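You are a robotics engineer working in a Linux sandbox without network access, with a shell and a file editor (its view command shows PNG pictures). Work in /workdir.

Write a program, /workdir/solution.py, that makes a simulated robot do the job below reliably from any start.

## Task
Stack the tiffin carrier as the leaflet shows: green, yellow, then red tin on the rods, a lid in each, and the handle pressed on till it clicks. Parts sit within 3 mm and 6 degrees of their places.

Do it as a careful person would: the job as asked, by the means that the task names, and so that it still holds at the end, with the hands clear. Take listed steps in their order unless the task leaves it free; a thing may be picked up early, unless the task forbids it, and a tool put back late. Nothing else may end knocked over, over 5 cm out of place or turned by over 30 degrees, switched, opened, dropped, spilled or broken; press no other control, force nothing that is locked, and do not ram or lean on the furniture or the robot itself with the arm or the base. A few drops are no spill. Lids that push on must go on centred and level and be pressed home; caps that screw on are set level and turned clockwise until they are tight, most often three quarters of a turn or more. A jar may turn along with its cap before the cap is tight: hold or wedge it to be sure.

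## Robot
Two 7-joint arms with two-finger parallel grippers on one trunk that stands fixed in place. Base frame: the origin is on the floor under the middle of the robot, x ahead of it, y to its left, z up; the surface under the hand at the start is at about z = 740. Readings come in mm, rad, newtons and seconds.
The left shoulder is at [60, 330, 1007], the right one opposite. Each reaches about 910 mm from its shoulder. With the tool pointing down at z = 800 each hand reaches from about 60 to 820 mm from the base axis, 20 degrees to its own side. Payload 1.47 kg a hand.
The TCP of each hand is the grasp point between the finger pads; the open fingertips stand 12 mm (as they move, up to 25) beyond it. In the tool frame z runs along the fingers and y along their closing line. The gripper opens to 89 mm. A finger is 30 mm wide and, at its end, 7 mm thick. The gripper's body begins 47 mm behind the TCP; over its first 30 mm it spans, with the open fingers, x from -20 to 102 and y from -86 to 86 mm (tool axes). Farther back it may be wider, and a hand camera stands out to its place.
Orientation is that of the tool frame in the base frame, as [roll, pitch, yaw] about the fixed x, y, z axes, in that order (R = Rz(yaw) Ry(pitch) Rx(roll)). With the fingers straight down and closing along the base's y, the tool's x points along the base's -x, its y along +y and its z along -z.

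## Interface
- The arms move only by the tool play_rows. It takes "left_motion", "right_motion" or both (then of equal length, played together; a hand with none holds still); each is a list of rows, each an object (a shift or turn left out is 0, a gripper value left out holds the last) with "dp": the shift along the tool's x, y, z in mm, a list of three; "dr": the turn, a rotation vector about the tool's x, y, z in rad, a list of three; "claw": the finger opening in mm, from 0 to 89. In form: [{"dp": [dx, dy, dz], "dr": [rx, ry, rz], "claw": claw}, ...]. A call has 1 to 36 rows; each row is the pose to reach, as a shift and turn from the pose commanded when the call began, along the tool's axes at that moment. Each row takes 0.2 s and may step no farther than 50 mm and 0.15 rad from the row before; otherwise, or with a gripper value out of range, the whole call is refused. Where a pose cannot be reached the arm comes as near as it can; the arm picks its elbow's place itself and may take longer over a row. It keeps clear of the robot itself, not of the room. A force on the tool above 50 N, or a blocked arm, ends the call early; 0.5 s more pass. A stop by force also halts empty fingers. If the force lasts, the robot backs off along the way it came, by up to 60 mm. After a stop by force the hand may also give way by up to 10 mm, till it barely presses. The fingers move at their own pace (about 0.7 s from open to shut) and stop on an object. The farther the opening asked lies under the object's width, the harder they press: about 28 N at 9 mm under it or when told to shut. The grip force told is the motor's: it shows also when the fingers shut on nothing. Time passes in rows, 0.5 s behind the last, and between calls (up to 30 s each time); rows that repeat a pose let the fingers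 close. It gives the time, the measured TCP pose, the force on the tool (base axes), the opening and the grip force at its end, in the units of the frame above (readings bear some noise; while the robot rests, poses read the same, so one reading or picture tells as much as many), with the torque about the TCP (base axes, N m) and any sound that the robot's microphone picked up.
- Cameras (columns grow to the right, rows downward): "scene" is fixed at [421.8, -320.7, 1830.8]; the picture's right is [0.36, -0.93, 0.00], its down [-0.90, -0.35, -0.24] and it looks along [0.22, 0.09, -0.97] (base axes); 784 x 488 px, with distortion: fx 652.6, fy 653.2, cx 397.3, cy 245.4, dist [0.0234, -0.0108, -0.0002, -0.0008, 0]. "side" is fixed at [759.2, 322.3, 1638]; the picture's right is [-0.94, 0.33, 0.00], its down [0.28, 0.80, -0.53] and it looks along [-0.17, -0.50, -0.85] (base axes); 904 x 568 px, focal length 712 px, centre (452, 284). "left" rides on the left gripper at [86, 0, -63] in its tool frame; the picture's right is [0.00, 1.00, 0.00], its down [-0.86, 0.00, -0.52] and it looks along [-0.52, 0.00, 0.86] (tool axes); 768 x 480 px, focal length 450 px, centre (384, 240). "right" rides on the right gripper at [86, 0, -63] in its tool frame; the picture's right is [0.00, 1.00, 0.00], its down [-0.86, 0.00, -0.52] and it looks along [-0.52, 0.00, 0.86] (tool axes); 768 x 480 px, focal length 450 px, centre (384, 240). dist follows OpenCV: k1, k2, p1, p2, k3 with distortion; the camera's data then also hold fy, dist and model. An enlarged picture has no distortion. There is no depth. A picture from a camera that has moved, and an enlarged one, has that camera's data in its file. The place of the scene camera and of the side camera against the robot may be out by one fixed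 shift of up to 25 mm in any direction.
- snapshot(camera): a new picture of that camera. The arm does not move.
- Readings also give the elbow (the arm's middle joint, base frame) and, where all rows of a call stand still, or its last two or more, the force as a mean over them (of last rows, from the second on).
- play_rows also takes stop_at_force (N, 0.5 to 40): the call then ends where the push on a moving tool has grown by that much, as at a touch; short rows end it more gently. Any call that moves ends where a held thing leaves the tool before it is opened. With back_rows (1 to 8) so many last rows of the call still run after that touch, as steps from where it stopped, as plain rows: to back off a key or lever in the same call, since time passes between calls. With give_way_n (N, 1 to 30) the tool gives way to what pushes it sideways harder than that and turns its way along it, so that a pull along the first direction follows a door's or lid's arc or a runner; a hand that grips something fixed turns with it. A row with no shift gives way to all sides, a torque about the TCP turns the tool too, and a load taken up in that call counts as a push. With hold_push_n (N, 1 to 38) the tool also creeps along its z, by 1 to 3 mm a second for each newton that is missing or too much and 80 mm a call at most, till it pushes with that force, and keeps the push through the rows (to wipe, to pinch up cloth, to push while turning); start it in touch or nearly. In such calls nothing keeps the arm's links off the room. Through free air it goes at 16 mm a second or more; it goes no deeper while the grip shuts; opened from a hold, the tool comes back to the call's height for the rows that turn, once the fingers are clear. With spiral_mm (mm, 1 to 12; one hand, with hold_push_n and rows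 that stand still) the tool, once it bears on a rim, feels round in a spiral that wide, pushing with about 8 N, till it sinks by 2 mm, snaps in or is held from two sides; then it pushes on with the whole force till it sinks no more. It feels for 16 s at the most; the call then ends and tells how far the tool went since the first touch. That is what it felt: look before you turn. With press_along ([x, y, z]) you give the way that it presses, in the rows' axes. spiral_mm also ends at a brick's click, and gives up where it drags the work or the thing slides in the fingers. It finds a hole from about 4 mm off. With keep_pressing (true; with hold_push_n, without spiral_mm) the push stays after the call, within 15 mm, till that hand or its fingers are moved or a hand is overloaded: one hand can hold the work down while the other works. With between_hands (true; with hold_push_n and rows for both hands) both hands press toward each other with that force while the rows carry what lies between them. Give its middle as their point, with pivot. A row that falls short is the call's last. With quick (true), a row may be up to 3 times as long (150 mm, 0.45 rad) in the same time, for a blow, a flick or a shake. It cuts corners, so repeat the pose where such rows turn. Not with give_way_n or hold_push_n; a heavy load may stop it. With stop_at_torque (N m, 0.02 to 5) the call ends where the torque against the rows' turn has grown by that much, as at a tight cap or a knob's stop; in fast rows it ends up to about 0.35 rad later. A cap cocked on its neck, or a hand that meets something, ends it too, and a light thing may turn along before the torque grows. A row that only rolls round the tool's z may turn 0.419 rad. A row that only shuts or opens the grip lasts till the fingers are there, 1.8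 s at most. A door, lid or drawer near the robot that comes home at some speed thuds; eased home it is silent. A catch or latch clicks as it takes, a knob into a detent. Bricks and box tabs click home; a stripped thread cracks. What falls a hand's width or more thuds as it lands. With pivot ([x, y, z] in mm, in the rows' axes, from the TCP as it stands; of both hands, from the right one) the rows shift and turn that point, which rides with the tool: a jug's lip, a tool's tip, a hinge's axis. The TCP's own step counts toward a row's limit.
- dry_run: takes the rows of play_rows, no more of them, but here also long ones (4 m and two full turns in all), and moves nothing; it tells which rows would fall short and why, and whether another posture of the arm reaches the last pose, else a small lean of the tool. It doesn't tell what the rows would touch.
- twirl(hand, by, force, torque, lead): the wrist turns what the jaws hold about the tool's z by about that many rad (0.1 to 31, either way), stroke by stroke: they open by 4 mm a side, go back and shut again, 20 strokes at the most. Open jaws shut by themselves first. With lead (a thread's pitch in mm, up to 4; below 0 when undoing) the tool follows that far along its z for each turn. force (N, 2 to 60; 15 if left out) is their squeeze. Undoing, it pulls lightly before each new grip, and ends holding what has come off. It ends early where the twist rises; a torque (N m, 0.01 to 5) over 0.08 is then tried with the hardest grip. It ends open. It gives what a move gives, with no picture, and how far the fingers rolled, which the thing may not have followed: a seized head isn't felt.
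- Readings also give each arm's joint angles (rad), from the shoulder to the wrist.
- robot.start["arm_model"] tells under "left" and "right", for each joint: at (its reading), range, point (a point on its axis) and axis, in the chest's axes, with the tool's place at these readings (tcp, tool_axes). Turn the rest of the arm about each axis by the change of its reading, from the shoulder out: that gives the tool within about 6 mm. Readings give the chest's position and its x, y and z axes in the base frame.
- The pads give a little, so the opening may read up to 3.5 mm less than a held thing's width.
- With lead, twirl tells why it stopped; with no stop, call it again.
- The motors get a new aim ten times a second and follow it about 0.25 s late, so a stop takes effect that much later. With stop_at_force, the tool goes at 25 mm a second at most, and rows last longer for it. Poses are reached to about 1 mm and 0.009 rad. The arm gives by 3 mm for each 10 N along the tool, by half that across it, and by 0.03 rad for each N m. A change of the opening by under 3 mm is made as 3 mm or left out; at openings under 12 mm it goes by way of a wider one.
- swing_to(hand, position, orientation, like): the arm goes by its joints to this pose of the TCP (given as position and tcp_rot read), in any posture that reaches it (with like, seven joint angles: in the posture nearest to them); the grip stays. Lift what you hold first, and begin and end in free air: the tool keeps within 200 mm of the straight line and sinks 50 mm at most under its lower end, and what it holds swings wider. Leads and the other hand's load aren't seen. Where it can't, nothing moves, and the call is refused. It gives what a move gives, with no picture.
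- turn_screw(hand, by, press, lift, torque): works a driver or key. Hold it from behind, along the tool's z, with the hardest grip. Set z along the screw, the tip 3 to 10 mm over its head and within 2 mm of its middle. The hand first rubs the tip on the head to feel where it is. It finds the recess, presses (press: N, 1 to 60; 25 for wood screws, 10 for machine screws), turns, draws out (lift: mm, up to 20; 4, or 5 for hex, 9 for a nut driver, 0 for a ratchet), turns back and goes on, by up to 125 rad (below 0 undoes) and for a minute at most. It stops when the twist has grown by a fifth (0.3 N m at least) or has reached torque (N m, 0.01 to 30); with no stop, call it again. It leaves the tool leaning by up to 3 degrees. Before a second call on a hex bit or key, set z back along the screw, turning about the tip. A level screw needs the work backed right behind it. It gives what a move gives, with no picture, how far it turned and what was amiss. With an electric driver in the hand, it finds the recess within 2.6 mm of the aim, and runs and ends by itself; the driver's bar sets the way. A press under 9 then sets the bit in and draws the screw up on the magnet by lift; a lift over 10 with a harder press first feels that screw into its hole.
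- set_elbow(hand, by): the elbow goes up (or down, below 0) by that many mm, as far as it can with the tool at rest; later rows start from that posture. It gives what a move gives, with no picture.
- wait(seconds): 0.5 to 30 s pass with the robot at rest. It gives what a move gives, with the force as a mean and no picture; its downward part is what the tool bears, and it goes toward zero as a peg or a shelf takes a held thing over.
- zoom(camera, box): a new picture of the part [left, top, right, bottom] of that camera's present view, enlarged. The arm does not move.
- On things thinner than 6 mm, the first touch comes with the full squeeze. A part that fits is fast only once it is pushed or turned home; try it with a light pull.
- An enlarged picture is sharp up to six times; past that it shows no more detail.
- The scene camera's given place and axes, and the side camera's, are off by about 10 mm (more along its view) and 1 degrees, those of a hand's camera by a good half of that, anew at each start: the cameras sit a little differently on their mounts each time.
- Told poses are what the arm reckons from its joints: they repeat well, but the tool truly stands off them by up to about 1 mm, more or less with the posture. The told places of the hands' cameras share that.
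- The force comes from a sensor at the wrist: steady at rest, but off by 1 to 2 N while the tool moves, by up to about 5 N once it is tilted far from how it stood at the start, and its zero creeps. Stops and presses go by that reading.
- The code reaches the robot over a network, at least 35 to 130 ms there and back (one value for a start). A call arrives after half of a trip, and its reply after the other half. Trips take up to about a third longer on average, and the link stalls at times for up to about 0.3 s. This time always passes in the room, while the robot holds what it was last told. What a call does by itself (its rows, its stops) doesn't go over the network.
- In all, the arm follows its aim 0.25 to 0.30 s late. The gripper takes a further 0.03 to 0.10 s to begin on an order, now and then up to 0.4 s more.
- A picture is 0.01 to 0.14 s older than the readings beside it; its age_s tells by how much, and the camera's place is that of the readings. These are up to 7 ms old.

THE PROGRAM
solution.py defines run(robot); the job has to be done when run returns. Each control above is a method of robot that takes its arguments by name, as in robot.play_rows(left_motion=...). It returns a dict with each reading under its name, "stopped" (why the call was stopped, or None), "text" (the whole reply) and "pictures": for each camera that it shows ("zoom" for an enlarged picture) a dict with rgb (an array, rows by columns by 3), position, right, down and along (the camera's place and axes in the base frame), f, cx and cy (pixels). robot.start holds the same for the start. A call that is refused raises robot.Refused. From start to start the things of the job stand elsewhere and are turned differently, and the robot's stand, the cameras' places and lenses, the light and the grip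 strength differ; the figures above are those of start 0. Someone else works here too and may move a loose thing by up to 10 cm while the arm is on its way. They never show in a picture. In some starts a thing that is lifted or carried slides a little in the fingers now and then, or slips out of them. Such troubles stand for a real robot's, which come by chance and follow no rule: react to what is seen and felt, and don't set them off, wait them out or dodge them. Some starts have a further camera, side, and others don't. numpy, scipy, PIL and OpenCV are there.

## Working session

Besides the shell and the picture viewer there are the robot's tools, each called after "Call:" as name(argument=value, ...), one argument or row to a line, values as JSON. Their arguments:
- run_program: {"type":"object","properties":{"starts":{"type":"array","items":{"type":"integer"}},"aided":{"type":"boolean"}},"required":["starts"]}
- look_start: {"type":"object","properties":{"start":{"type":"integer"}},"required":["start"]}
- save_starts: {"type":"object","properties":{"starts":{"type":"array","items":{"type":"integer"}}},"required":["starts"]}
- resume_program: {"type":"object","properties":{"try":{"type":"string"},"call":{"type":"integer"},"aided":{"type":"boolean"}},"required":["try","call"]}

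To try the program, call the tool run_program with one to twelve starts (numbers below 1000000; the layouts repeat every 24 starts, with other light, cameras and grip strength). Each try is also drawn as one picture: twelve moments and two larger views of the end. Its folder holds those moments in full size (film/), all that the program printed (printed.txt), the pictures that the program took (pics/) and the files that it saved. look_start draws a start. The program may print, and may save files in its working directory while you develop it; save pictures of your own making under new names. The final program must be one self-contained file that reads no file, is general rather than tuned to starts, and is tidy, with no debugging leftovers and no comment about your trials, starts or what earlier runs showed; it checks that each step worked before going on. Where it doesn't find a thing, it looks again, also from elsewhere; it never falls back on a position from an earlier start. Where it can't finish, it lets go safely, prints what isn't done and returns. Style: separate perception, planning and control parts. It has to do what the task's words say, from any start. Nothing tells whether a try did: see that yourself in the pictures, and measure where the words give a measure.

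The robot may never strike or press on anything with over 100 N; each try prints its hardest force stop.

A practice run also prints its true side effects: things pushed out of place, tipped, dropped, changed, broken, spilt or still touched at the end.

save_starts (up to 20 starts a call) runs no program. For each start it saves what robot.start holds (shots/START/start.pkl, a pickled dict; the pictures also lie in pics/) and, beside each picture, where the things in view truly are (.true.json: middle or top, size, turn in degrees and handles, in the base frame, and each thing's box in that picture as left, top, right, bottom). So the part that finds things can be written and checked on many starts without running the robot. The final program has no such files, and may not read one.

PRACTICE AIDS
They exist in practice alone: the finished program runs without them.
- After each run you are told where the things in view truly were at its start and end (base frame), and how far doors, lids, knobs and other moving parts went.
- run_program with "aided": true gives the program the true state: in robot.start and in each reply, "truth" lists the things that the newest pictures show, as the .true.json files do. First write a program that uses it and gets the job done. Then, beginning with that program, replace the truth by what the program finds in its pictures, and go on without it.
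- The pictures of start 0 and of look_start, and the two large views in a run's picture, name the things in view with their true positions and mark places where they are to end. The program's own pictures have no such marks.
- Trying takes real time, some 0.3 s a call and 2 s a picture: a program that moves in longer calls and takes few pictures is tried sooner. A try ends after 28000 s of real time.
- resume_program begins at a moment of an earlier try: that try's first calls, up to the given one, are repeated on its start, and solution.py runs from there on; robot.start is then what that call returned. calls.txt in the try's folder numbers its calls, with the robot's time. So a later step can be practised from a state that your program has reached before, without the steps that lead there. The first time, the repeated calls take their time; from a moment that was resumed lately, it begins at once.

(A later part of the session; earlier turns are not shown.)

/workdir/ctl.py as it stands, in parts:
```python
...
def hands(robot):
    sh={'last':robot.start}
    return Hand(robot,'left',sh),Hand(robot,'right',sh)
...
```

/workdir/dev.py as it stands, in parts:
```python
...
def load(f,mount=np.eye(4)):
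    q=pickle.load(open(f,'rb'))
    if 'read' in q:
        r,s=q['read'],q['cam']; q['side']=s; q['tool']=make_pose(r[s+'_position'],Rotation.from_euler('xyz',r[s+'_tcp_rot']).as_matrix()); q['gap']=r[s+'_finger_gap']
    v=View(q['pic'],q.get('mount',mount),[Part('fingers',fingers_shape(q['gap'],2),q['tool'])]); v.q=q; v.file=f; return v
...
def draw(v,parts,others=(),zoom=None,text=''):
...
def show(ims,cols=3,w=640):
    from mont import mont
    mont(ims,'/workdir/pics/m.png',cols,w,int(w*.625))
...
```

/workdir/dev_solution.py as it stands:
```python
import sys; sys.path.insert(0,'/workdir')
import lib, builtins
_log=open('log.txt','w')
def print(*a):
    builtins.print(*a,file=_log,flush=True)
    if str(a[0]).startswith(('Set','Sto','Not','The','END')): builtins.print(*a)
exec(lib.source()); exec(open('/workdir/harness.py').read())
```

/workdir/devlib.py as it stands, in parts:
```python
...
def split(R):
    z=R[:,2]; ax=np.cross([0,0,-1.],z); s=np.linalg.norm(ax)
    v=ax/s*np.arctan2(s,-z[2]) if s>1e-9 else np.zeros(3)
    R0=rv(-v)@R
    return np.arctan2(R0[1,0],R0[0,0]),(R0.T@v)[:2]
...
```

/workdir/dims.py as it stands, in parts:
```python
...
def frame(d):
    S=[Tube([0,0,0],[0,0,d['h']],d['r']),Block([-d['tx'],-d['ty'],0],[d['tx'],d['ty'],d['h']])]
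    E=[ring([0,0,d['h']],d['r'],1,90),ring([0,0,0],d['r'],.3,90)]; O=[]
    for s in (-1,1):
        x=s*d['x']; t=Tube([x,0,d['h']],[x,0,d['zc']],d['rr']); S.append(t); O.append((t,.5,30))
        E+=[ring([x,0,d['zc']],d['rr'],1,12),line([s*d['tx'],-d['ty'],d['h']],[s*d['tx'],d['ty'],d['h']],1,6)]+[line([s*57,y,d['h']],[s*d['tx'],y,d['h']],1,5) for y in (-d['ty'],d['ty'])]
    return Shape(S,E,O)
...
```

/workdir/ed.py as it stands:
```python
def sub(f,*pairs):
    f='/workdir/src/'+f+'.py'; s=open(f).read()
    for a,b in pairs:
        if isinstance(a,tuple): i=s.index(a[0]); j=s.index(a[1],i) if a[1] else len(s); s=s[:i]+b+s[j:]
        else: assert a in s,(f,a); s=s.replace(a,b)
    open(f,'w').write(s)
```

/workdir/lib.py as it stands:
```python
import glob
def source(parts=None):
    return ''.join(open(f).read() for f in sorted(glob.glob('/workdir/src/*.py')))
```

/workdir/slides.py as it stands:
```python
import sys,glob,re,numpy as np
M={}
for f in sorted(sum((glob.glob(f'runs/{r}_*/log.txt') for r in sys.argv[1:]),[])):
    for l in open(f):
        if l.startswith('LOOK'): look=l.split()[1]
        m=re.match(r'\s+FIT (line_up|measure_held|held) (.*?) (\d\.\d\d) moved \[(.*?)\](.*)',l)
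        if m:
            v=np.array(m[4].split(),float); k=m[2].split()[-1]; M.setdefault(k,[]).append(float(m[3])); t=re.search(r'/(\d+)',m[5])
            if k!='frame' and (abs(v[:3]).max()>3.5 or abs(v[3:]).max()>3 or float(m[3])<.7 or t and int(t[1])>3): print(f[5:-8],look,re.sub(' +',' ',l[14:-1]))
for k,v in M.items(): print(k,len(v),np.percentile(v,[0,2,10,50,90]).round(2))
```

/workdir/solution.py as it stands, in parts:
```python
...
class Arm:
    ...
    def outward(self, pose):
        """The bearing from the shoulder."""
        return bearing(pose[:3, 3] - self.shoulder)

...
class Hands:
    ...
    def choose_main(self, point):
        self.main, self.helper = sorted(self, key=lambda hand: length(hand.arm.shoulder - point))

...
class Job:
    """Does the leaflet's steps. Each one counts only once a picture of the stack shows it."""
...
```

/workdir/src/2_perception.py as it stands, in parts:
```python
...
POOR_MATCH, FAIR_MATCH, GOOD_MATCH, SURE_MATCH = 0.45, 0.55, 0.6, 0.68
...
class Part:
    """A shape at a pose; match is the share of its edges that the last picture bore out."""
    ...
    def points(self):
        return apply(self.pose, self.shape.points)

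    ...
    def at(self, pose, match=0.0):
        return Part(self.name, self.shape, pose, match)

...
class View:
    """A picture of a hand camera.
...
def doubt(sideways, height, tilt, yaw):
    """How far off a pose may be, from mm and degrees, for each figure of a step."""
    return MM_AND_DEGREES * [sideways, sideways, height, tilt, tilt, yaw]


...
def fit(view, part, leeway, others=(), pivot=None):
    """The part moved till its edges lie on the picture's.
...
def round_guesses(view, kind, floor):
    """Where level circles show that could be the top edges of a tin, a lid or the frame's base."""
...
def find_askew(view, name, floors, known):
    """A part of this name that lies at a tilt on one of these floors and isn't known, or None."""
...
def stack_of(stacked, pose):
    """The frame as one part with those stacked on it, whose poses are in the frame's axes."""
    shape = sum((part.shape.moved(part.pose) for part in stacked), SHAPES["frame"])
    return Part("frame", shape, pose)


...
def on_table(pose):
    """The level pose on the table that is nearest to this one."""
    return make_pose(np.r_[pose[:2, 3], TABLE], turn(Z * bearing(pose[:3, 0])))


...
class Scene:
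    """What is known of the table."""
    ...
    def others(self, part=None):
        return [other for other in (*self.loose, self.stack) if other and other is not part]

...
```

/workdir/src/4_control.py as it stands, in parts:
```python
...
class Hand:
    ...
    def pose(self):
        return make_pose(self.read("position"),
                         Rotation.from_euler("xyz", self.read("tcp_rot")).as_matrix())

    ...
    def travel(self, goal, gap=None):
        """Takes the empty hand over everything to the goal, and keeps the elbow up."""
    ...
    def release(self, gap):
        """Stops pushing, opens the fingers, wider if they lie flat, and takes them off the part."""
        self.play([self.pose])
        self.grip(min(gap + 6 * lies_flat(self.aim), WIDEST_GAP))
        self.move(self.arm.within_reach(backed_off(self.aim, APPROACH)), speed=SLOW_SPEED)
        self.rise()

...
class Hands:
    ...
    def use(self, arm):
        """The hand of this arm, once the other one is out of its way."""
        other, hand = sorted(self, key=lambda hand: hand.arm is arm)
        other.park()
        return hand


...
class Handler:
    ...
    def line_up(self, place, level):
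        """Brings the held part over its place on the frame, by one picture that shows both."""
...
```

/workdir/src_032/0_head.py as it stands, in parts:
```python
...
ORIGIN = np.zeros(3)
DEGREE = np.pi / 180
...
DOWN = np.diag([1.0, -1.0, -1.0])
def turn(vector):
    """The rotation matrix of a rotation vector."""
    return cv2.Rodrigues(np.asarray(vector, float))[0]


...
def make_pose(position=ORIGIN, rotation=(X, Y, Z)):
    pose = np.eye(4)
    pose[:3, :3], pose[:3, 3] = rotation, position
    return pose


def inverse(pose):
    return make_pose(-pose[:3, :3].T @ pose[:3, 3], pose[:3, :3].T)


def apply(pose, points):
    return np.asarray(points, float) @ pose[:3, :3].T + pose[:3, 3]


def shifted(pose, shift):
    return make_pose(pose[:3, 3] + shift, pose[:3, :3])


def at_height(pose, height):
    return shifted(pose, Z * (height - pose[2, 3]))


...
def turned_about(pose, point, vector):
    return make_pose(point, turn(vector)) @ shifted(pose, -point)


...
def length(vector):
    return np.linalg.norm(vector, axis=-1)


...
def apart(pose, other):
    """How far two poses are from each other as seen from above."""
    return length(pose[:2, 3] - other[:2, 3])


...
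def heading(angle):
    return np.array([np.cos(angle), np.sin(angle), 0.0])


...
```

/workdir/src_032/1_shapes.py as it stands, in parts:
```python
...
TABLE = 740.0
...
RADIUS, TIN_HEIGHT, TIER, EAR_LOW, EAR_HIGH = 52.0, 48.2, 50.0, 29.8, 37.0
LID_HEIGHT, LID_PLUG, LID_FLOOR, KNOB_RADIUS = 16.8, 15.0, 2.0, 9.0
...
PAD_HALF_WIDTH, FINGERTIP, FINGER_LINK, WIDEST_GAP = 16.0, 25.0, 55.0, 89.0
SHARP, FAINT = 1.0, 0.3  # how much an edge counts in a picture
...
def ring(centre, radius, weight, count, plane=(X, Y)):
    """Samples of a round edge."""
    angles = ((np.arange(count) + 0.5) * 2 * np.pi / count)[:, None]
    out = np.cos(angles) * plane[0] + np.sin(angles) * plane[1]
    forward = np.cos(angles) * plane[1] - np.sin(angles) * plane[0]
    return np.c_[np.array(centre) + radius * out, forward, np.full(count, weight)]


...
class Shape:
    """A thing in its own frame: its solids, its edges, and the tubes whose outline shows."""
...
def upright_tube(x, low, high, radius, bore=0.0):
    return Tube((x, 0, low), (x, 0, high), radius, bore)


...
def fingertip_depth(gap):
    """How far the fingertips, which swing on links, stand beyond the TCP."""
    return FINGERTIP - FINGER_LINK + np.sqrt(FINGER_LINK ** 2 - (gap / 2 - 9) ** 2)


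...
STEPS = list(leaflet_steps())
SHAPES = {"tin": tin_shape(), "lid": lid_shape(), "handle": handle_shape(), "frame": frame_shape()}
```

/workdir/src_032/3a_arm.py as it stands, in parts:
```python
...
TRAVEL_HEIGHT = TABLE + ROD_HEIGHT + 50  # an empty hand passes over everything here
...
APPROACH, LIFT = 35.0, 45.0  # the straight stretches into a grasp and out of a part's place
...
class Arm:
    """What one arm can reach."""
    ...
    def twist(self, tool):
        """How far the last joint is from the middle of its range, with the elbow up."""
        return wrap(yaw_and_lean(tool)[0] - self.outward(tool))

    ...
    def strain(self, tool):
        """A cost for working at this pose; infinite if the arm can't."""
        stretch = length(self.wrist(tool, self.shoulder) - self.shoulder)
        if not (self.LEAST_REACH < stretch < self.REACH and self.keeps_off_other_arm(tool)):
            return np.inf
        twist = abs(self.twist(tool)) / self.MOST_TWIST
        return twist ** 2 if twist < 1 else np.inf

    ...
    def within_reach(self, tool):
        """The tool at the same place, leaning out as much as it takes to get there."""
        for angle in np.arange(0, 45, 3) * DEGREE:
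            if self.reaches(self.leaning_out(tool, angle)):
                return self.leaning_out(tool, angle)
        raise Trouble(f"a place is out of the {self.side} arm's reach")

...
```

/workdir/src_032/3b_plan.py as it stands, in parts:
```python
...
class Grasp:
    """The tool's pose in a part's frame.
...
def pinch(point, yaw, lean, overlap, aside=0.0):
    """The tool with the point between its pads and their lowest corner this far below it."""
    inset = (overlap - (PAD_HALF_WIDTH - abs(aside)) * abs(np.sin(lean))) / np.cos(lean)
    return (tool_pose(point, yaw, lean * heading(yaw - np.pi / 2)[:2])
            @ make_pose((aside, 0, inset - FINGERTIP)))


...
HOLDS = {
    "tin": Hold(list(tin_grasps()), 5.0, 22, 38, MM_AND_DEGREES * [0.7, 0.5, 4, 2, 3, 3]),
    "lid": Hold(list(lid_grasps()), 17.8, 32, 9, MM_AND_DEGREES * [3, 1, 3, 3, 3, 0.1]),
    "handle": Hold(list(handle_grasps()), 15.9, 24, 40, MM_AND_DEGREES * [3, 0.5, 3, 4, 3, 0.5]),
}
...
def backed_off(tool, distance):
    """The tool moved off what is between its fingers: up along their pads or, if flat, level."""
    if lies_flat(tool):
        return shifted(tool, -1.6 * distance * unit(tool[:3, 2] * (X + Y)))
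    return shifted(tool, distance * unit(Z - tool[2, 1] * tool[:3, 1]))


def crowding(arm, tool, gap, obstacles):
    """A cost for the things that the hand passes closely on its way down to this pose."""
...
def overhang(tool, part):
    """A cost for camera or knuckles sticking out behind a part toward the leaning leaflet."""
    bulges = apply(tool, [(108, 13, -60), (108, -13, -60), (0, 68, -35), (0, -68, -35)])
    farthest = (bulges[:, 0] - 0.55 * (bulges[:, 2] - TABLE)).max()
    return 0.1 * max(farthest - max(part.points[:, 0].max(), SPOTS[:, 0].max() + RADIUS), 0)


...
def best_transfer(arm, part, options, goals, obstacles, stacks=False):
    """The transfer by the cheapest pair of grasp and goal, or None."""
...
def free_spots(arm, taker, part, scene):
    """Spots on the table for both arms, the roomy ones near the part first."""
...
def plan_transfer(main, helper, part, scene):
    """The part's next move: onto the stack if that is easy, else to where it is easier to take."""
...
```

```bash
cd /workdir; rm -rf shots/50??; python slides.py 017 018 019 020 028 029 031 038 039 | cut -c1-170 | tail -32; cat runs/0{21,32,33,34,35,40,41,43}_*/printed.txt | cut -c1-110 | sort | uniq -c | sort -rn
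```

```text
028_start39 032_line_up  red tin 0.94 moved [-0.4 -0.1 -6.5 0.6 0. -0.5] vs truth [-0.8 -0.1 -2. ] yaw -0.3 tilt 0.3/0
028_start42 022_line_up  yellow tin 0.94 moved [ 0.2 0. -11.4 -0.2 -0.3 0.1] vs truth [ 0. 0.5 -0.3] yaw 0.7 tilt 1.5/1
028_start42 023_line_up  yellow tin 0.94 moved [ 0.1 -0.2 -11.4 -0.3 -0.3 0.2] vs truth [ 0.1 0.7 -0.3] yaw 0.2 tilt 0.8/0
028_start44 012_line_up  green tin 0.90 moved [-0.1 -0.5 -4.1 -0.1 -0.1 0.3] vs truth [-0.2 -0.3 0.1] yaw 0.7 tilt 0.6/0
028_start44 013_line_up  green tin 0.92 moved [-0. -0.4 -4.8 -0.1 -0.6 0.3] vs truth [ 0.2 -0.1 -0.4] yaw 0.2 tilt 0.9/0
028_start46 035_line_up  red tin 0.93 moved [-0.2 -0.5 -3.7 -0.2 0.1 -0.2] vs truth [-0.1 0.5 -1. ] yaw -0.1 tilt 0.4/0
028_start46 036_line_up  red tin 0.92 moved [ 0.1 -0.4 -3.7 -0.1 0.3 -0.2] vs truth [ 0.2 0.6 -0.9] yaw -0.3 tilt 0.6/0
029_start39 031_line_up  lid 0.87 moved [-0.3 0.3 -5.4 0.1 0.2 0. ] vs truth [-0.7 0.3 -0.2] yaw 0.0 tilt 0.2/0
029_start39 032_line_up  lid 0.87 moved [-0.3 -0. -5.3 -0. 0.2 0. ] vs truth [-0.3 0.5 -0.3] yaw 0.0 tilt 0.2/0
029_start47 008_line_up  green tin 0.94 moved [ 0.1 -1. -6.7 0. -0.2 0.3] vs truth [ 0.3 -0.8 -1.3] yaw 0.1 tilt 0.0/0
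029_start47 009_line_up  green tin 0.94 moved [ 0.1 -0.5 -7.2 -0.1 -0.3 0.4] vs truth [ 0.4 -1. -1.1] yaw 0.1 tilt 0.1/0
029_start55 011_line_up  green tin 0.90 moved [-0.5 0. -7.5 0.3 0.5 -0.1] vs truth [-0.1 -0.3 -1.1] yaw 0.1 tilt 0.6/0
029_start56 023_line_up  yellow tin 0.93 moved [-0.4 0. -5.5 0.2 0.1 -0.5] vs truth [-0.7 0.4 -1. ] yaw -0.1 tilt 0.8/1
029_start56 024_line_up  yellow tin 0.93 moved [-0.6 -0. -6.2 0.1 0.1 -0.5] vs truth [-1. -0.1 -1.7] yaw -0.5 tilt 0.5/0
029_start57 013_line_up  green tin 0.93 moved [ 0.3 -0.8 -4.6 -0.7 -0.2 0.5] vs truth [-0.4 -1.4 -1.5] yaw 0.2 tilt 0.9/1
029_start57 014_line_up  green tin 0.93 moved [ 0. -1.1 -4.9 -0.6 -0.1 0.4] vs truth [-0.6 -1.3 -1.5] yaw 0.1 tilt 0.3/0
031_start39 027_line_up  lid 0.87 moved [-0.3 0.1 -8.1 0.1 0. 0. ] vs truth [0. 0.6 0.1] yaw 0.0 tilt 0.4/0
031_start39 028_line_up  lid 0.86 moved [-0.3 -0.2 -8. 0.1 0.1 0. ] vs truth [ 0. -0.1 -0.4] yaw 0.0 tilt 0.4/0
038_start19 038_line_up  lid 0.83 moved [-0.7 0.3 -6.2 0.1 -0.1 0. ] vs truth [-0.3 0.9 -0. ] yaw 0.0 tilt 0.5/0
038_start19 039_line_up  lid 0.83 moved [-0.5 0.3 -6.1 0. -0.1 0. ] vs truth [ 0.1 -0. 0.4] yaw 0.0 tilt 0.5/0
038_start19 043_line_up  yellow tin 0.90 moved [ 0.2 -0.4 -9.2 -0.7 -0.2 0.4] vs truth [ 0.5 0.4 -0.9] yaw 0.5 tilt 0.3/0
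038_start19 044_line_up  yellow tin 0.92 moved [ 0.3 -0.3 -9. -0.7 -0.2 0.4] vs truth [ 0. 0.1 -0.9] yaw 0.0 tilt 0.2/0
039_start16 021_line_up  yellow tin 0.92 moved [-0.7 -0.5 -7.8 -0.3 -0.2 0. ] vs truth [-0.1 -0.7 -1.5] yaw 0.0 tilt 0.1/0
039_start16 022_line_up  yellow tin 0.92 moved [-0.5 -0.2 -7.9 -0.3 -0.1 0.1] vs truth [ 0. -0.7 -1.8] yaw 0.6 tilt 0.4/0
039_start19 017_line_up  yellow tin 0.90 moved [-0.1 -0.2 -5.5 -0.5 -0.2 0.1] vs truth [ 0.5 0.7 -1.1] yaw 0.8 tilt 0.8/0
039_start19 018_line_up  yellow tin 0.91 moved [-0.2 -0.2 -5.7 -0.6 -0.3 0.1] vs truth [-0.4 0.9 -1.8] yaw 0.8 tilt 0.9/0
039_start19 050_line_up  handle 0.84 moved [-0.7 0.3 -6.1 -0.2 0.4 0.1] vs truth [ 0.3 -0.4 -0.3] yaw -0.3 tilt 0.8/1
039_start19 051_line_up  handle 0.83 moved [-0.7 0.2 -6.3 0. 0.3 0. ] vs truth [0.1 0.3 0.1] yaw 0.1 tilt 0.2/0
tin 416 [0.84 0.87 0.89 0.92 0.94]
frame 963 [0.   0.63 0.74 0.83 0.88]
lid 404 [0.76 0.78 0.82 0.86 0.9 ]
handle 143 [0.6  0.79 0.81 0.85 0.87]
     99 Setback: the part left the fingers.
     93 The carrier is stacked and its handle has clicked.
     19 Setback: the lid sits askew in the fingers.
     13 Setback: the lid has moved.
     11 Setback: the green tin has moved.
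     11 Setback: the frame isn't to be seen.
     10 Setback: no lid is to be found.
      5 Trying again, since the part left the fingers.
      5 Setback: the yellow tin has moved.
      3 Setback: the right hand didn't arrive: stopped in row 1 (right hand): the held thing left the tool; the comman
      2 Trying again, since the yellow tin has moved.
      2 Trying again, since the right hand didn't arrive: stopped in row 1 (right hand): the force on the tool passed 
      2 Setback: the red tin has moved.
      2 Not done: put on the lid, put on the handle, press the handle till it clicks.
      1 Trying again, since the red tin has moved.
      1 Trying again, since the lid has moved.
      1 Setback: the left hand didn't arrive: stopped in row 1 (left hand): the held thing left the tool; the commande
      1 Setback: the fingers missed the lid.
      1 Setback: the fingers met something above the lid.
      1 Not done: put on the handle, press the handle till it clicks.
```

```bash
cd /workdir; cat > t_wrong.py <<'E'
from dev import *
rng=np.random.default_rng(0)
F=sorted(glob.glob('runs/0[234][891]_*/*line_up.pkl')+glob.glob('runs/044_*/*line_up.pkl'))
R={}
for f in F[::2]:
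    try: fits=pickle.load(open(f[:-3]+'fit','rb')); n,pose,m,_,prior=fits[0]
    except Exception: continue
    k=n.split()[-1]; v=load(f); q=v.q; hold=HOLDS[k]
    st=stack_of([Part(a,SHAPES[a.split()[-1]],p) for a,p in q['stacked']],q['stack'])
    for t in range(3):
        c=apply(pose,Z*hold.height)
        p=prior if t==0 else turned_about(shifted(pose,Z*rng.uniform(0,22)),c,q['tool'][:3,1]*rng.uniform(-25,25)*DEGREE*(t==2))
        held=Part(n,SHAPES[k],p)
        h=fit(v,held,hold.leeway,[st],make_pose(apply(held.pose,Z*hold.height),q['tool'][:3,:3]))
        err=length(h.points-held.at(pose).points).max() if k!='lid' else length(h.pose[:3,3]-pose[:3,3])+50*length(h.pose[:3,2]-pose[:3,2])
        R.setdefault((k,'real' if t==0 else 'right' if err<3 else 'off<6' if err<6 else 'wrong'),[]).append(h.match)
for k in sorted(R): print(k,len(R[k]),np.percentile(R[k],[0,2,10,50,75,90,100]))
E
time python t_wrong.py
```

```text
('handle', 'off<6') 17 [0.73 0.76 0.81 0.85 0.86 0.87 0.88]
('handle', 'real') 33 [0.78 0.79 0.81 0.85 0.87 0.87 0.88]
('handle', 'right') 24 [0.78 0.79 0.81 0.84 0.86 0.87 0.89]
('handle', 'wrong') 25 [0.37 0.4  0.46 0.66 0.76 0.83 0.87]
('lid', 'off<6') 2 [0.54 0.55 0.56 0.61 0.64 0.66 0.68]
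('lid', 'real') 124 [0.78 0.8  0.81 0.86 0.88 0.9  0.92]
('lid', 'right') 72 [0.8  0.8  0.82 0.86 0.88 0.9  0.91]
('lid', 'wrong') 174 [0.26 0.31 0.34 0.45 0.55 0.61 0.72]
('tin', 'off<6') 8 [0.43 0.45 0.5  0.87 0.92 0.92 0.93]
('tin', 'real') 112 [0.84 0.88 0.91 0.92 0.93 0.94 0.95]
('tin', 'right') 113 [0.84 0.87 0.91 0.92 0.93 0.94 0.95]
('tin', 'wrong') 103 [0.   0.27 0.32 0.47 0.85 0.89 0.92]
real	1m16.466s
user	1m16.057s
sys	0m0.474s
```

```bash
cd /workdir; cp -r src src_045; cat > t_up.py <<'E'
from dev import *
UP=make_pose(Z*LID_HEIGHT,DOWN)
M={}
for f in sorted(glob.glob('runs/044_start111/*.pkl')):
    q=pickle.load(open(f,'rb')); M[q['side']]=q['mount']
def view_of(f):
    j=json.load(open(f[:-4]+'.json')); j['rgb']=cv2.imread(f)[:,:,::-1]; v=View(j,M[f.split('_')[-1][:-4]]); v.file=f; return v
ims=[]
for f in [f for f in sorted(glob.glob('runs/043_start111/pics/*.png')) if 250<int(f.split('/')[-1][:3])<330]:
    v=view_of(f); out=[]
    for g in round_guesses(v,'lid',TABLE):
        p=fit(v,g.at(on_table(g.pose)@UP),doubt(3,3,.5,.1)); out.append(p)
    print(f[-13:-4],[(p.pose[:3,3].round().tolist(),round(float(p.match),2)) for p in out if p.match>.4])
    near=[p for p in out if p.match>.5]
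    if near and len(ims)<6: p=max(near,key=lambda p:p.match); ims.append(draw(v,[p],zoom=p))
show(ims,3,520)
E
python t_up.py
```

```text
252_right [([448.0, 29.0, 758.0], 0.8), ([514.0, -106.0, 756.0], 0.44), ([498.0, -84.0, 757.0], 0.4)]
254_right [([448.0, 28.0, 759.0], 0.79), ([553.0, -68.0, 757.0], 0.49), ([545.0, -101.0, 757.0], 0.42)]
256_right [([448.0, 29.0, 759.0], 0.78), ([584.0, -84.0, 758.0], 0.4), ([566.0, -58.0, 755.0], 0.43)]
258_right [([522.0, -87.0, 757.0], 0.47), ([910.0, -141.0, 759.0], 0.46)]
/262_left [([449.0, 25.0, 758.0], 0.82), ([536.0, -146.0, 763.0], 0.59), ([533.0, -112.0, 762.0], 0.57), ([524.0, -82.0, 760.0], 0.61)]
265_right [([537.0, -31.0, 761.0], 0.51), ([526.0, -88.0, 759.0], 0.61), ([534.0, -61.0, 761.0], 0.44)]
/268_left [([531.0, -79.0, 760.0], 0.49)]
272_right []
274_right []
/277_left [([449.0, 26.0, 759.0], 0.79)]
/279_left [([448.0, 35.0, 761.0], 0.41)]
283_right []
285_right []
287_right []
289_right [([448.0, 29.0, 759.0], 0.81), ([500.0, -101.0, 757.0], 0.4)]
291_right [([448.0, 29.0, 758.0], 0.81), ([532.0, -77.0, 757.0], 0.5)]
293_right [([533.0, -81.0, 758.0], 0.45), ([450.0, 26.0, 757.0], 0.43)]
/297_left [([450.0, 25.0, 758.0], 0.82), ([497.0, -134.0, 761.0], 0.48), ([528.0, -82.0, 760.0], 0.63), ([525.0, -98.0, 756.0], 0.41)]
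300_right [([517.0, -61.0, 761.0], 0.51), ([530.0, -88.0, 759.0], 0.68)]
/303_left [([532.0, -81.0, 762.0], 0.64), ([499.0, -108.0, 764.0], 0.55)]
307_right []
309_right []
/312_left [([449.0, 27.0, 758.0], 0.79)]
/314_left [([451.0, 30.0, 759.0], 0.73)]
318_right []
320_right []
322_right [([498.0, -86.0, 757.0], 0.46), ([451.0, 28.0, 758.0], 0.44), ([505.0, -60.0, 756.0], 0.42)]
324_right [([448.0, 28.0, 759.0], 0.79), ([552.0, -64.0, 758.0], 0.47), ([544.0, -99.0, 757.0], 0.42)]
326_right [([448.0, 28.0, 759.0], 0.79), ([585.0, -84.0, 759.0], 0.42)]
328_right [([523.0, -86.0, 758.0], 0.53), ([516.0, -102.0, 757.0], 0.44)]
```

View /workdir/pics/m.png

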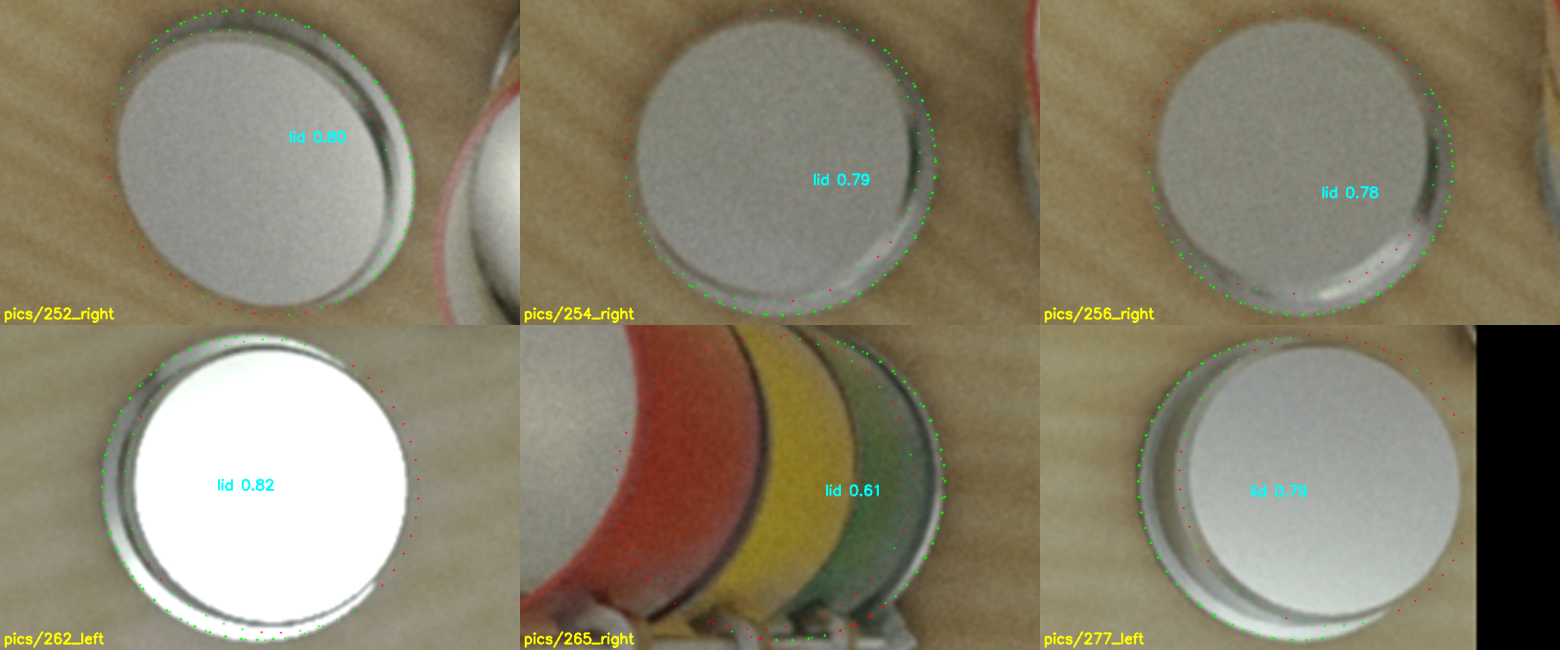

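```bash
cd /workdir; cat > e1.py <<'E'
from ed import sub
sub('1_shapes',
(('def lid_shape','def frame_shape'),'''def lid_shape():
    plug, bore, underside = 48.3, 45.9, 44.8
    knob = upright_tube(0, LID_FLOOR, 14.5, KNOB_RADIUS)
    wall = upright_tube(0, LID_FLOOR, LID_HEIGHT, plug, bore)
    flange = upright_tube(0, LID_PLUG, LID_HEIGHT, RADIUS, bore)
    solids = [knob, wall, flange, upright_tube(0, 0, LID_FLOOR, bore + 1)]
    edges = [ring(flange.end, RADIUS, SHARP, 60), ring(flange.end, bore, SHARP, 60),
             ring(flange.start, RADIUS, FAINT, 48), ring(wall.start, plug, FAINT, 48),
             ring(knob.start, KNOB_RADIUS, SHARP, 30), ring(knob.end, KNOB_RADIUS, SHARP, 30),
             ring(ORIGIN, underside, SHARP, 48)]
    return Shape(solids, edges, [(knob, SHARP, 6)])


'''))
sub('2_perception',
('''def stack_of(stacked''','''def find_upturned_lid(view, known):
    """A lid that lies upside down on the table, clear of the known parts, or None."""
    for guess in round_guesses(view, "lid", TABLE):
        upturned = guess.at(on_table(guess.pose) @ UPSIDE_DOWN)
        lid = fit(view, upturned, doubt(6, 2, 0.5, 0.1), known)
        if lid.match > SURE_MATCH and all(apart(lid.pose, old.pose) > RADIUS for old in known):
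            return lid
    return None


def stack_of(stacked'''),
('''        """Takes in the next part if it went missing and shows on the stack or on other parts."""''',
 '''        """Takes in the next part if it went missing and shows on other parts or upside down."""'''),
('''        fallen = list(filter(None, [find_askew(view, step.name, floors, known)]))
        self.loose += fallen
        return fallen
''','''        fallen = find_askew(view, step.name, floors, known)
        if not fallen and step.name == "lid":
            fallen = find_upturned_lid(view, self.others())
        if not fallen:
            return []
        self.loose.append(fallen)
        return [fallen]
'''),
('''    def at(self, pose''','''    @property
    def upturned(self):
        return self.kind == "lid" and not self.upright

    def at(self, pose'''))
sub('1_shapes',('SHARP, FAINT = 1.0','UPSIDE_DOWN = make_pose(Z * LID_HEIGHT, DOWN)  # of a lid\nSHARP, FAINT = 1.0'))
sub('3a_arm',('DETOUR_COST, REPEAT','CHORD_LEAN, TURN_OVER = 55 * DEGREE, 110 * DEGREE  # how an upturned lid is taken, and then turned\nDETOUR_COST, REPEAT'))
sub('3b_plan',
('''    """The tool's pose in a part's frame.
''','''    """The tool's pose in a part's frame, and the fingers' gap on the part and off it.
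'''),
('''    pose: np.ndarray
    cost: float
    floor_gap''','''    pose: np.ndarray
    width: float
    opening: float
    cost: float
    floor_gap'''),
("""How a kind of part is held: the fingers' gap on it and off it, and how it may shift in them.""","How a kind of part can be held, and how it may shift in the fingers."),
('''    grasps: list
    width: float
    opening: float
''','''    grasps: list
'''),
('''        yield Grasp(pinch(rim, offset + side + flip, lean, 21), 2 * abs(offset) + 5 * abs(lean))
''','''        tool = pinch(rim, offset + side + flip, lean, 21)
        yield Grasp(tool, 5.0, 22, 2 * abs(offset) + 5 * abs(lean))
'''),
('''        yield Grasp(pinch(Z * 9, yaw, lean, 5.5, min(40 * lean, 10)), 5 * abs(lean), floor_gap=2.4)
''','''        tool = pinch(Z * 9, yaw, lean, 5.5, min(40 * lean, 10))
        yield Grasp(tool, 17.8, 32, 5 * abs(lean), floor_gap=2.4)


def upturned_lid_grasps():
    """By a chord of the wall, since the whole lid is wider than the fingers open."""
    for yaw in np.arange(0, 360, 15) * DEGREE:
        tool = pinch(Z * (LID_HEIGHT - LID_FLOOR) - 21 * heading(yaw), yaw, CHORD_LEAN, 9.8, 4)
        yield Grasp(UPSIDE_DOWN @ tool @ make_pose(Z * (FINGERTIP - fingertip_depth(86))),
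                    86, WIDEST_GAP, 0.0)
'''),
('''            yield Grasp(grip @ pinch(ORIGIN, flip, lean, 16), cost + 4 * abs(roll))''',
 '''            yield Grasp(grip @ pinch(ORIGIN, flip, lean, 16), 15.9, 24, cost + 4 * abs(roll))'''),
('''GRIP_RADIUS - 1.5),
''','''GRIP_RADIUS - 1.5), 15.9, 24,
'''),
('5.0, 22, 38, MM','38, MM'),('17.8, 32, 9, MM','9, MM'),('15.9, 24, 40, MM','40, MM'),
(('    hold, options = HOLDS[part.kind], []','''        if cost < np.inf:
            repeats'''),'''    steep = [grasp for grasp in HOLDS[part.kind].grasps if (part.pose @ grasp.pose)[2, 2] < -0.75]
    options = []
    for grasp in upturned_lid_grasps() if part.upturned else steep:
        tool = part.pose @ grasp.pose
        cost = grasp.cost + arm.strain(backed_off(tool, APPROACH))
        if cost < np.inf:
            cost += crowding(arm, tool, grasp.opening, scene.others()) + overhang(tool, part)
'''),
('HOLDS[part.kind].opening','grasp.opening'),
('''def plan_setting_down(''','''def plan_turning_over(arm, taker, lid, scene, option):
    """A transfer that stands an upturned lid on its edge, leaning so as to tip upright, or None."""
    _, grasp = option
    goals = [pinch(spot, yaw, CHORD_LEAN - TURN_OVER, 0) @ inverse(grasp.pose)
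             for spot in free_spots(arm, taker, lid, scene)[:5]
             for yaw in np.arange(0, 360, 30) * DEGREE]
    goals = [shifted(goal, Z * (TABLE - lid.at(goal).points[:, 2].min())) for goal in goals]
    return best_transfer(arm, lid, [option], goals, scene.others())


def plan_setting_down('''),
('''    stances = [(0.0 if''','''    if part.upturned and options:
        return plan_turning_over(arm, taker, part, scene, min(options, key=lambda pair: pair[0]))
    stances = [(0.0 if'''),
('    if part.at(plan.goal).upright:','    if plan.goal[2, 2] > 0:'))
sub('4_control',
('hand, hold = self.hands.use(arm), HOLDS[part.kind]','hand = self.hands.use(arm)'),
('''        hand.travel(arm.within_reach(at_height(near, max(near[2, 3], TRAVEL_HEIGHT))), hold.opening)
''','''        above = at_height(near, max(near[2, 3], TRAVEL_HEIGHT))
        hand.travel(arm.within_reach(above), grasp.opening)
'''),('hold.width','grasp.width'),('hand.release(hold.opening)','hand.release(grasp.opening)'),
('HOLDS[load.part.kind].opening','load.grasp.opening'))
E
python e1.py; python lint.py; cat > t_up2.py <<'E'
from dev import *
s=Scene(); s.stacked=[Part(st.name,SHAPES[st.name.split()[-1]],make_pose(Z*st.seat)) for st in STEPS[:5]]
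R,L=Arm('right'),Arm('left')
s.stack=stack_of(s.stacked,make_pose((527,-86,740),turn(Z*35*DEGREE)))
rng=np.random.default_rng(0)
for i in range(16):
    xy=(448,28) if i==0 else (s.stack.pose[:3,3]+heading(rng.uniform(0,6.3))*rng.uniform(120,260))[:2]
    lid=Part('lid',SHAPES['lid'],make_pose((*xy,740))@UPSIDE_DOWN); s.loose=[lid]; t=time.time()
    try:
        p=plan_transfer(R,L,lid,s); a,b=lid.pose@p.grasp.pose,p.goal@p.grasp.pose
        print(np.round(xy),p.arm.side,f'cost {p.cost:.1f} pick',a[:3,3].round(),a[:3,2],f'tw {p.arm.twist(a)/DEGREE:.0f} goal',b[:3,3].round(),b[:3,2],f'tw {p.arm.twist(b)/DEGREE:.0f} z {p.goal[2,2]:.2f} {time.time()-t:.1f}s')
    except Trouble as e: print(np.round(xy),e)
E
python t_up2.py
```

```text
unused ['run']
undefined []
local unused best_transfer {'part'}
1764 lines
[448  28] right cost 0.0 pick [422.  13. 766.] [ 0.71  0.41 -0.57] tw -13 goal [ 509. -320.  809.] [-0.82 -0.   -0.57] tw -1 z 0.34 1.3s
[ 425. -207.] right cost 0.1 pick [ 397. -199.  766.] [ 0.79 -0.21 -0.57] tw -36 goal [ 509. -320.  809.] [-0.82 -0.   -0.57] tw -1 z 0.34 0.6s
[645. -55.] left cost 0.5 pick [653. -26. 766.] [-0.21 -0.79 -0.57] tw -74 goal [464.  85. 809.] [-0.82 -0.   -0.57] tw 31 z 0.34 0.7s
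[ 626. -313.] right cost 0.2 pick [ 596. -313.  766.] [ 0.82  0.   -0.57] tw -2 goal [ 580. -399.  809.] [-0.41  0.71 -0.57] tw -52 z 0.34 0.6s
[ 354. -226.] right cost 0.3 pick [ 329. -211.  766.] [ 0.71 -0.41 -0.57] tw -54 goal [ 464. -320.  809.] [-0.82 -0.   -0.57] tw -1 z 0.34 0.6s
[ 286. -156.] left cost 0.1 pick [ 271. -130.  766.] [ 0.41 -0.71 -0.57] tw 5 goal [464.  85. 809.] [-0.82  0.   -0.57] tw 31 z 0.34 1.1s
[ 577. -196.] right cost 0.1 pick [ 556. -216.  766.] [ 0.58  0.58 -0.57] tw 32 goal [ 509. -320.  809.] [-0.82 -0.   -0.57] tw -1 z 0.34 0.6s
[ 606. -182.] right cost 0.2 pick [ 592. -208.  766.] [ 0.41  0.71 -0.57] tw 47 goal [ 549. -300.  809.] [-0.71 -0.41 -0.57] tw 27 z 0.34 0.6s
[ 510. -230.] right cost 0.0 pick [ 482. -237.  766.] [ 0.79  0.21 -0.57] tw 3 goal [ 509. -320.  809.] [-0.82 -0.   -0.57] tw -1 z 0.34 0.6s
[ 657. -232.] right cost 0.2 pick [ 628. -240.  766.] [ 0.79  0.21 -0.57] tw 6 goal [ 580. -399.  809.] [-0.41  0.71 -0.57] tw -52 z 0.34 0.6s
[471.  84.] right cost 0.0 pick [445.  69. 766.] [ 0.71  0.41 -0.57] tw -16 goal [ 509. -320.  809.] [-0.82 -0.   -0.57] tw -1 z 0.34 1.2s
[662. -62.] left cost 0.3 pick [662. -32. 766.] [-0.   -0.82 -0.57] tw -59 goal [464.  85. 809.] [-0.82 -0.   -0.57] tw 31 z 0.34 1.2s
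[ 428. -272.] right cost 0.1 pick [ 407. -293.  766.] [ 0.58  0.58 -0.57] tw 39 goal [ 509. -320.  809.] [-0.82 -0.   -0.57] tw -1 z 0.34 0.6s
[ 398. -203.] left cost 0.1 pick [ 383. -177.  766.] [ 0.41 -0.71 -0.57] tw -3 goal [464.  85. 809.] [-0.82  0.   -0.57] tw 31 z 0.34 1.0s
[784. -86.] left cost 0.1 pick [770. -61. 766.] [ 0.41 -0.71 -0.57] tw -31 goal [464.  85. 809.] [-0.82  0.   -0.57] tw 31 z 0.34 1.0s
[ 446. -281.] right cost 0.1 pick [ 420. -266.  766.] [ 0.71 -0.41 -0.57] tw -40 goal [ 509. -320.  809.] [-0.82 -0.   -0.57] tw -1 z 0.34 0.7s
```

```bash
cd /workdir; cat > e1.py <<'E'
from ed import sub
sub('3b_plan',
(('    _, grasp = option\n','def plan_setting_down'),'''    goals, held = [], inverse(option[1].pose)
    for spot, side in itertools.product(free_spots(arm, taker, lid, scene)[:8], (-1, 1)):
        yaw = arm.outward(make_pose(spot)) + side * np.pi / 2
        goal = pinch(spot, yaw, CHORD_LEAN - TURN_OVER, 0) @ held
        goals.append(shifted(goal, Z * (TABLE - lid.at(goal).points[:, 2].min())))
    return best_transfer(arm, [option], goals, scene.others())


'''),('best_transfer(arm, part, ','best_transfer(arm, '))
E
python e1.py; python lint.py; python t_up2.py | cut -c1-150 | head -8; cat > exp4.py <<'E'
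_ji2=Job.__init__
def _i2(self,r):
    _ji2(self,r); s=self.scene
    s.stacked=[Part(st.name,SHAPES[st.name.split()[-1]],make_pose(Z*st.seat)) for st in STEPS[:5]]
    s.stack=stack_of(s.stacked,make_pose((527,-86,740),turn(Z*35*DEGREE))); s.last_seen=np.array([500,-50,900.])
    self.hands.choose_main(s.stack.middle)
Job.__init__=_i2
E
(cat dev_solution.py; echo "exec(open('/workdir/exp4.py').read())") > solution.py
```

```text
unused ['run']
undefined []
1764 lines
[448  28] right cost 0.5 pick [422.  13. 766.] [ 0.71  0.41 -0.57] tw -13 goal [ 381. -359.  809.] [-0.03  0.82 -0.57] tw -83 z 0.34 1.1s
[ 425. -207.] right cost 0.6 pick [ 397. -199.  766.] [ 0.79 -0.21 -0.57] tw -36 goal [ 381. -359.  809.] [-0.03  0.82 -0.57] tw -83 z 0.34 0.6s
[645. -55.] left cost 0.9 pick [653. -26. 766.] [-0.21 -0.79 -0.57] tw -74 goal [404. 116. 809.] [-0.5  -0.65 -0.57] tw 84 z 0.34 0.6s
[ 626. -313.] right cost 0.5 pick [ 596. -313.  766.] [ 0.82  0.   -0.57] tw -2 goal [ 516. -359.  809.] [-0.02  0.82 -0.57] tw -85 z 0.34 0.6s
[ 354. -226.] right cost 0.7 pick [ 329. -211.  766.] [ 0.71 -0.41 -0.57] tw -54 goal [ 381. -359.  809.] [-0.03  0.82 -0.57] tw -83 z 0.34 0.6s
[ 286. -156.] left cost 0.5 pick [ 271. -130.  766.] [ 0.41 -0.71 -0.57] tw 5 goal [404. 116. 809.] [-0.5  -0.65 -0.57] tw 84 z 0.34 1.1s
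[ 577. -196.] right cost 0.5 pick [ 556. -216.  766.] [ 0.58  0.58 -0.57] tw 32 goal [ 426. -359.  809.] [-0.02  0.82 -0.57] tw -84 z 0.34 0.6s
[ 606. -182.] right cost 0.6 pick [ 592. -208.  766.] [ 0.41  0.71 -0.57] tw 47 goal [ 471. -359.  809.] [-0.02  0.82 -0.57] tw -85 z 0.34 0.6s
```

Call:
resume_program(
  try="043_start111",
  call=213,
  aided=true,
)

```text
start 111: the program ran to its end; ended at 938 s after 184 calls; force stops 1, the hardest at 50 N; side effects: none; picture: runs/046_start111/film.png
truly, at the start (base frame, mm): tiffin frame middle [525.0, -87.0, 827.0], turned 35.0 degrees; green tin middle [502.0, -301.0, 764.0], turned 131.0 degrees; tin lid middle [738.0, 333.0, 748.0], turned -103.0 degrees; yellow tin middle [568.0, 140.0, 764.0], turned 100.0 degrees; tin lid middle [687.0, -267.0, 748.0], turned -178.0 degrees; red tin middle [595.0, -489.0, 764.0], turned 16.0 degrees; tin lid middle [729.0, 127.0, 748.0], turned -70.0 degrees; tiffin handle middle [680.0, -54.0, 750.0], turned -111.0 degrees
truly, at the end (base frame, mm): 
Setback: the fingers missed the lid.
Setback: the fingers missed the lid.
Setback: the fingers missed the lid.
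Setback: the fingers missed the lid.
Setback: the left hand didn't arrive: stopped in row 1 (left hand): the force on the tool passed its limit at 50 N (the readings are from after the stop); the commanded pose is now the measured one.
Setback: the left hand didn't arrive: stopped in row 1 (left hand): the held thing left the tool; the commanded pose is now the measured one.
Setback: the fingers missed the lid.
Setback: the fingers missed the lid.
Setback: the fingers missed the lid.
Setback: the fingers missed the lid.
Setback: the fingers missed the lid.
Setback: the fingers missed the lid.
Not done: put on the lid, put on the handle, press the handle till it clicks.
END clock 937.9 looks 34 cpu 67
```

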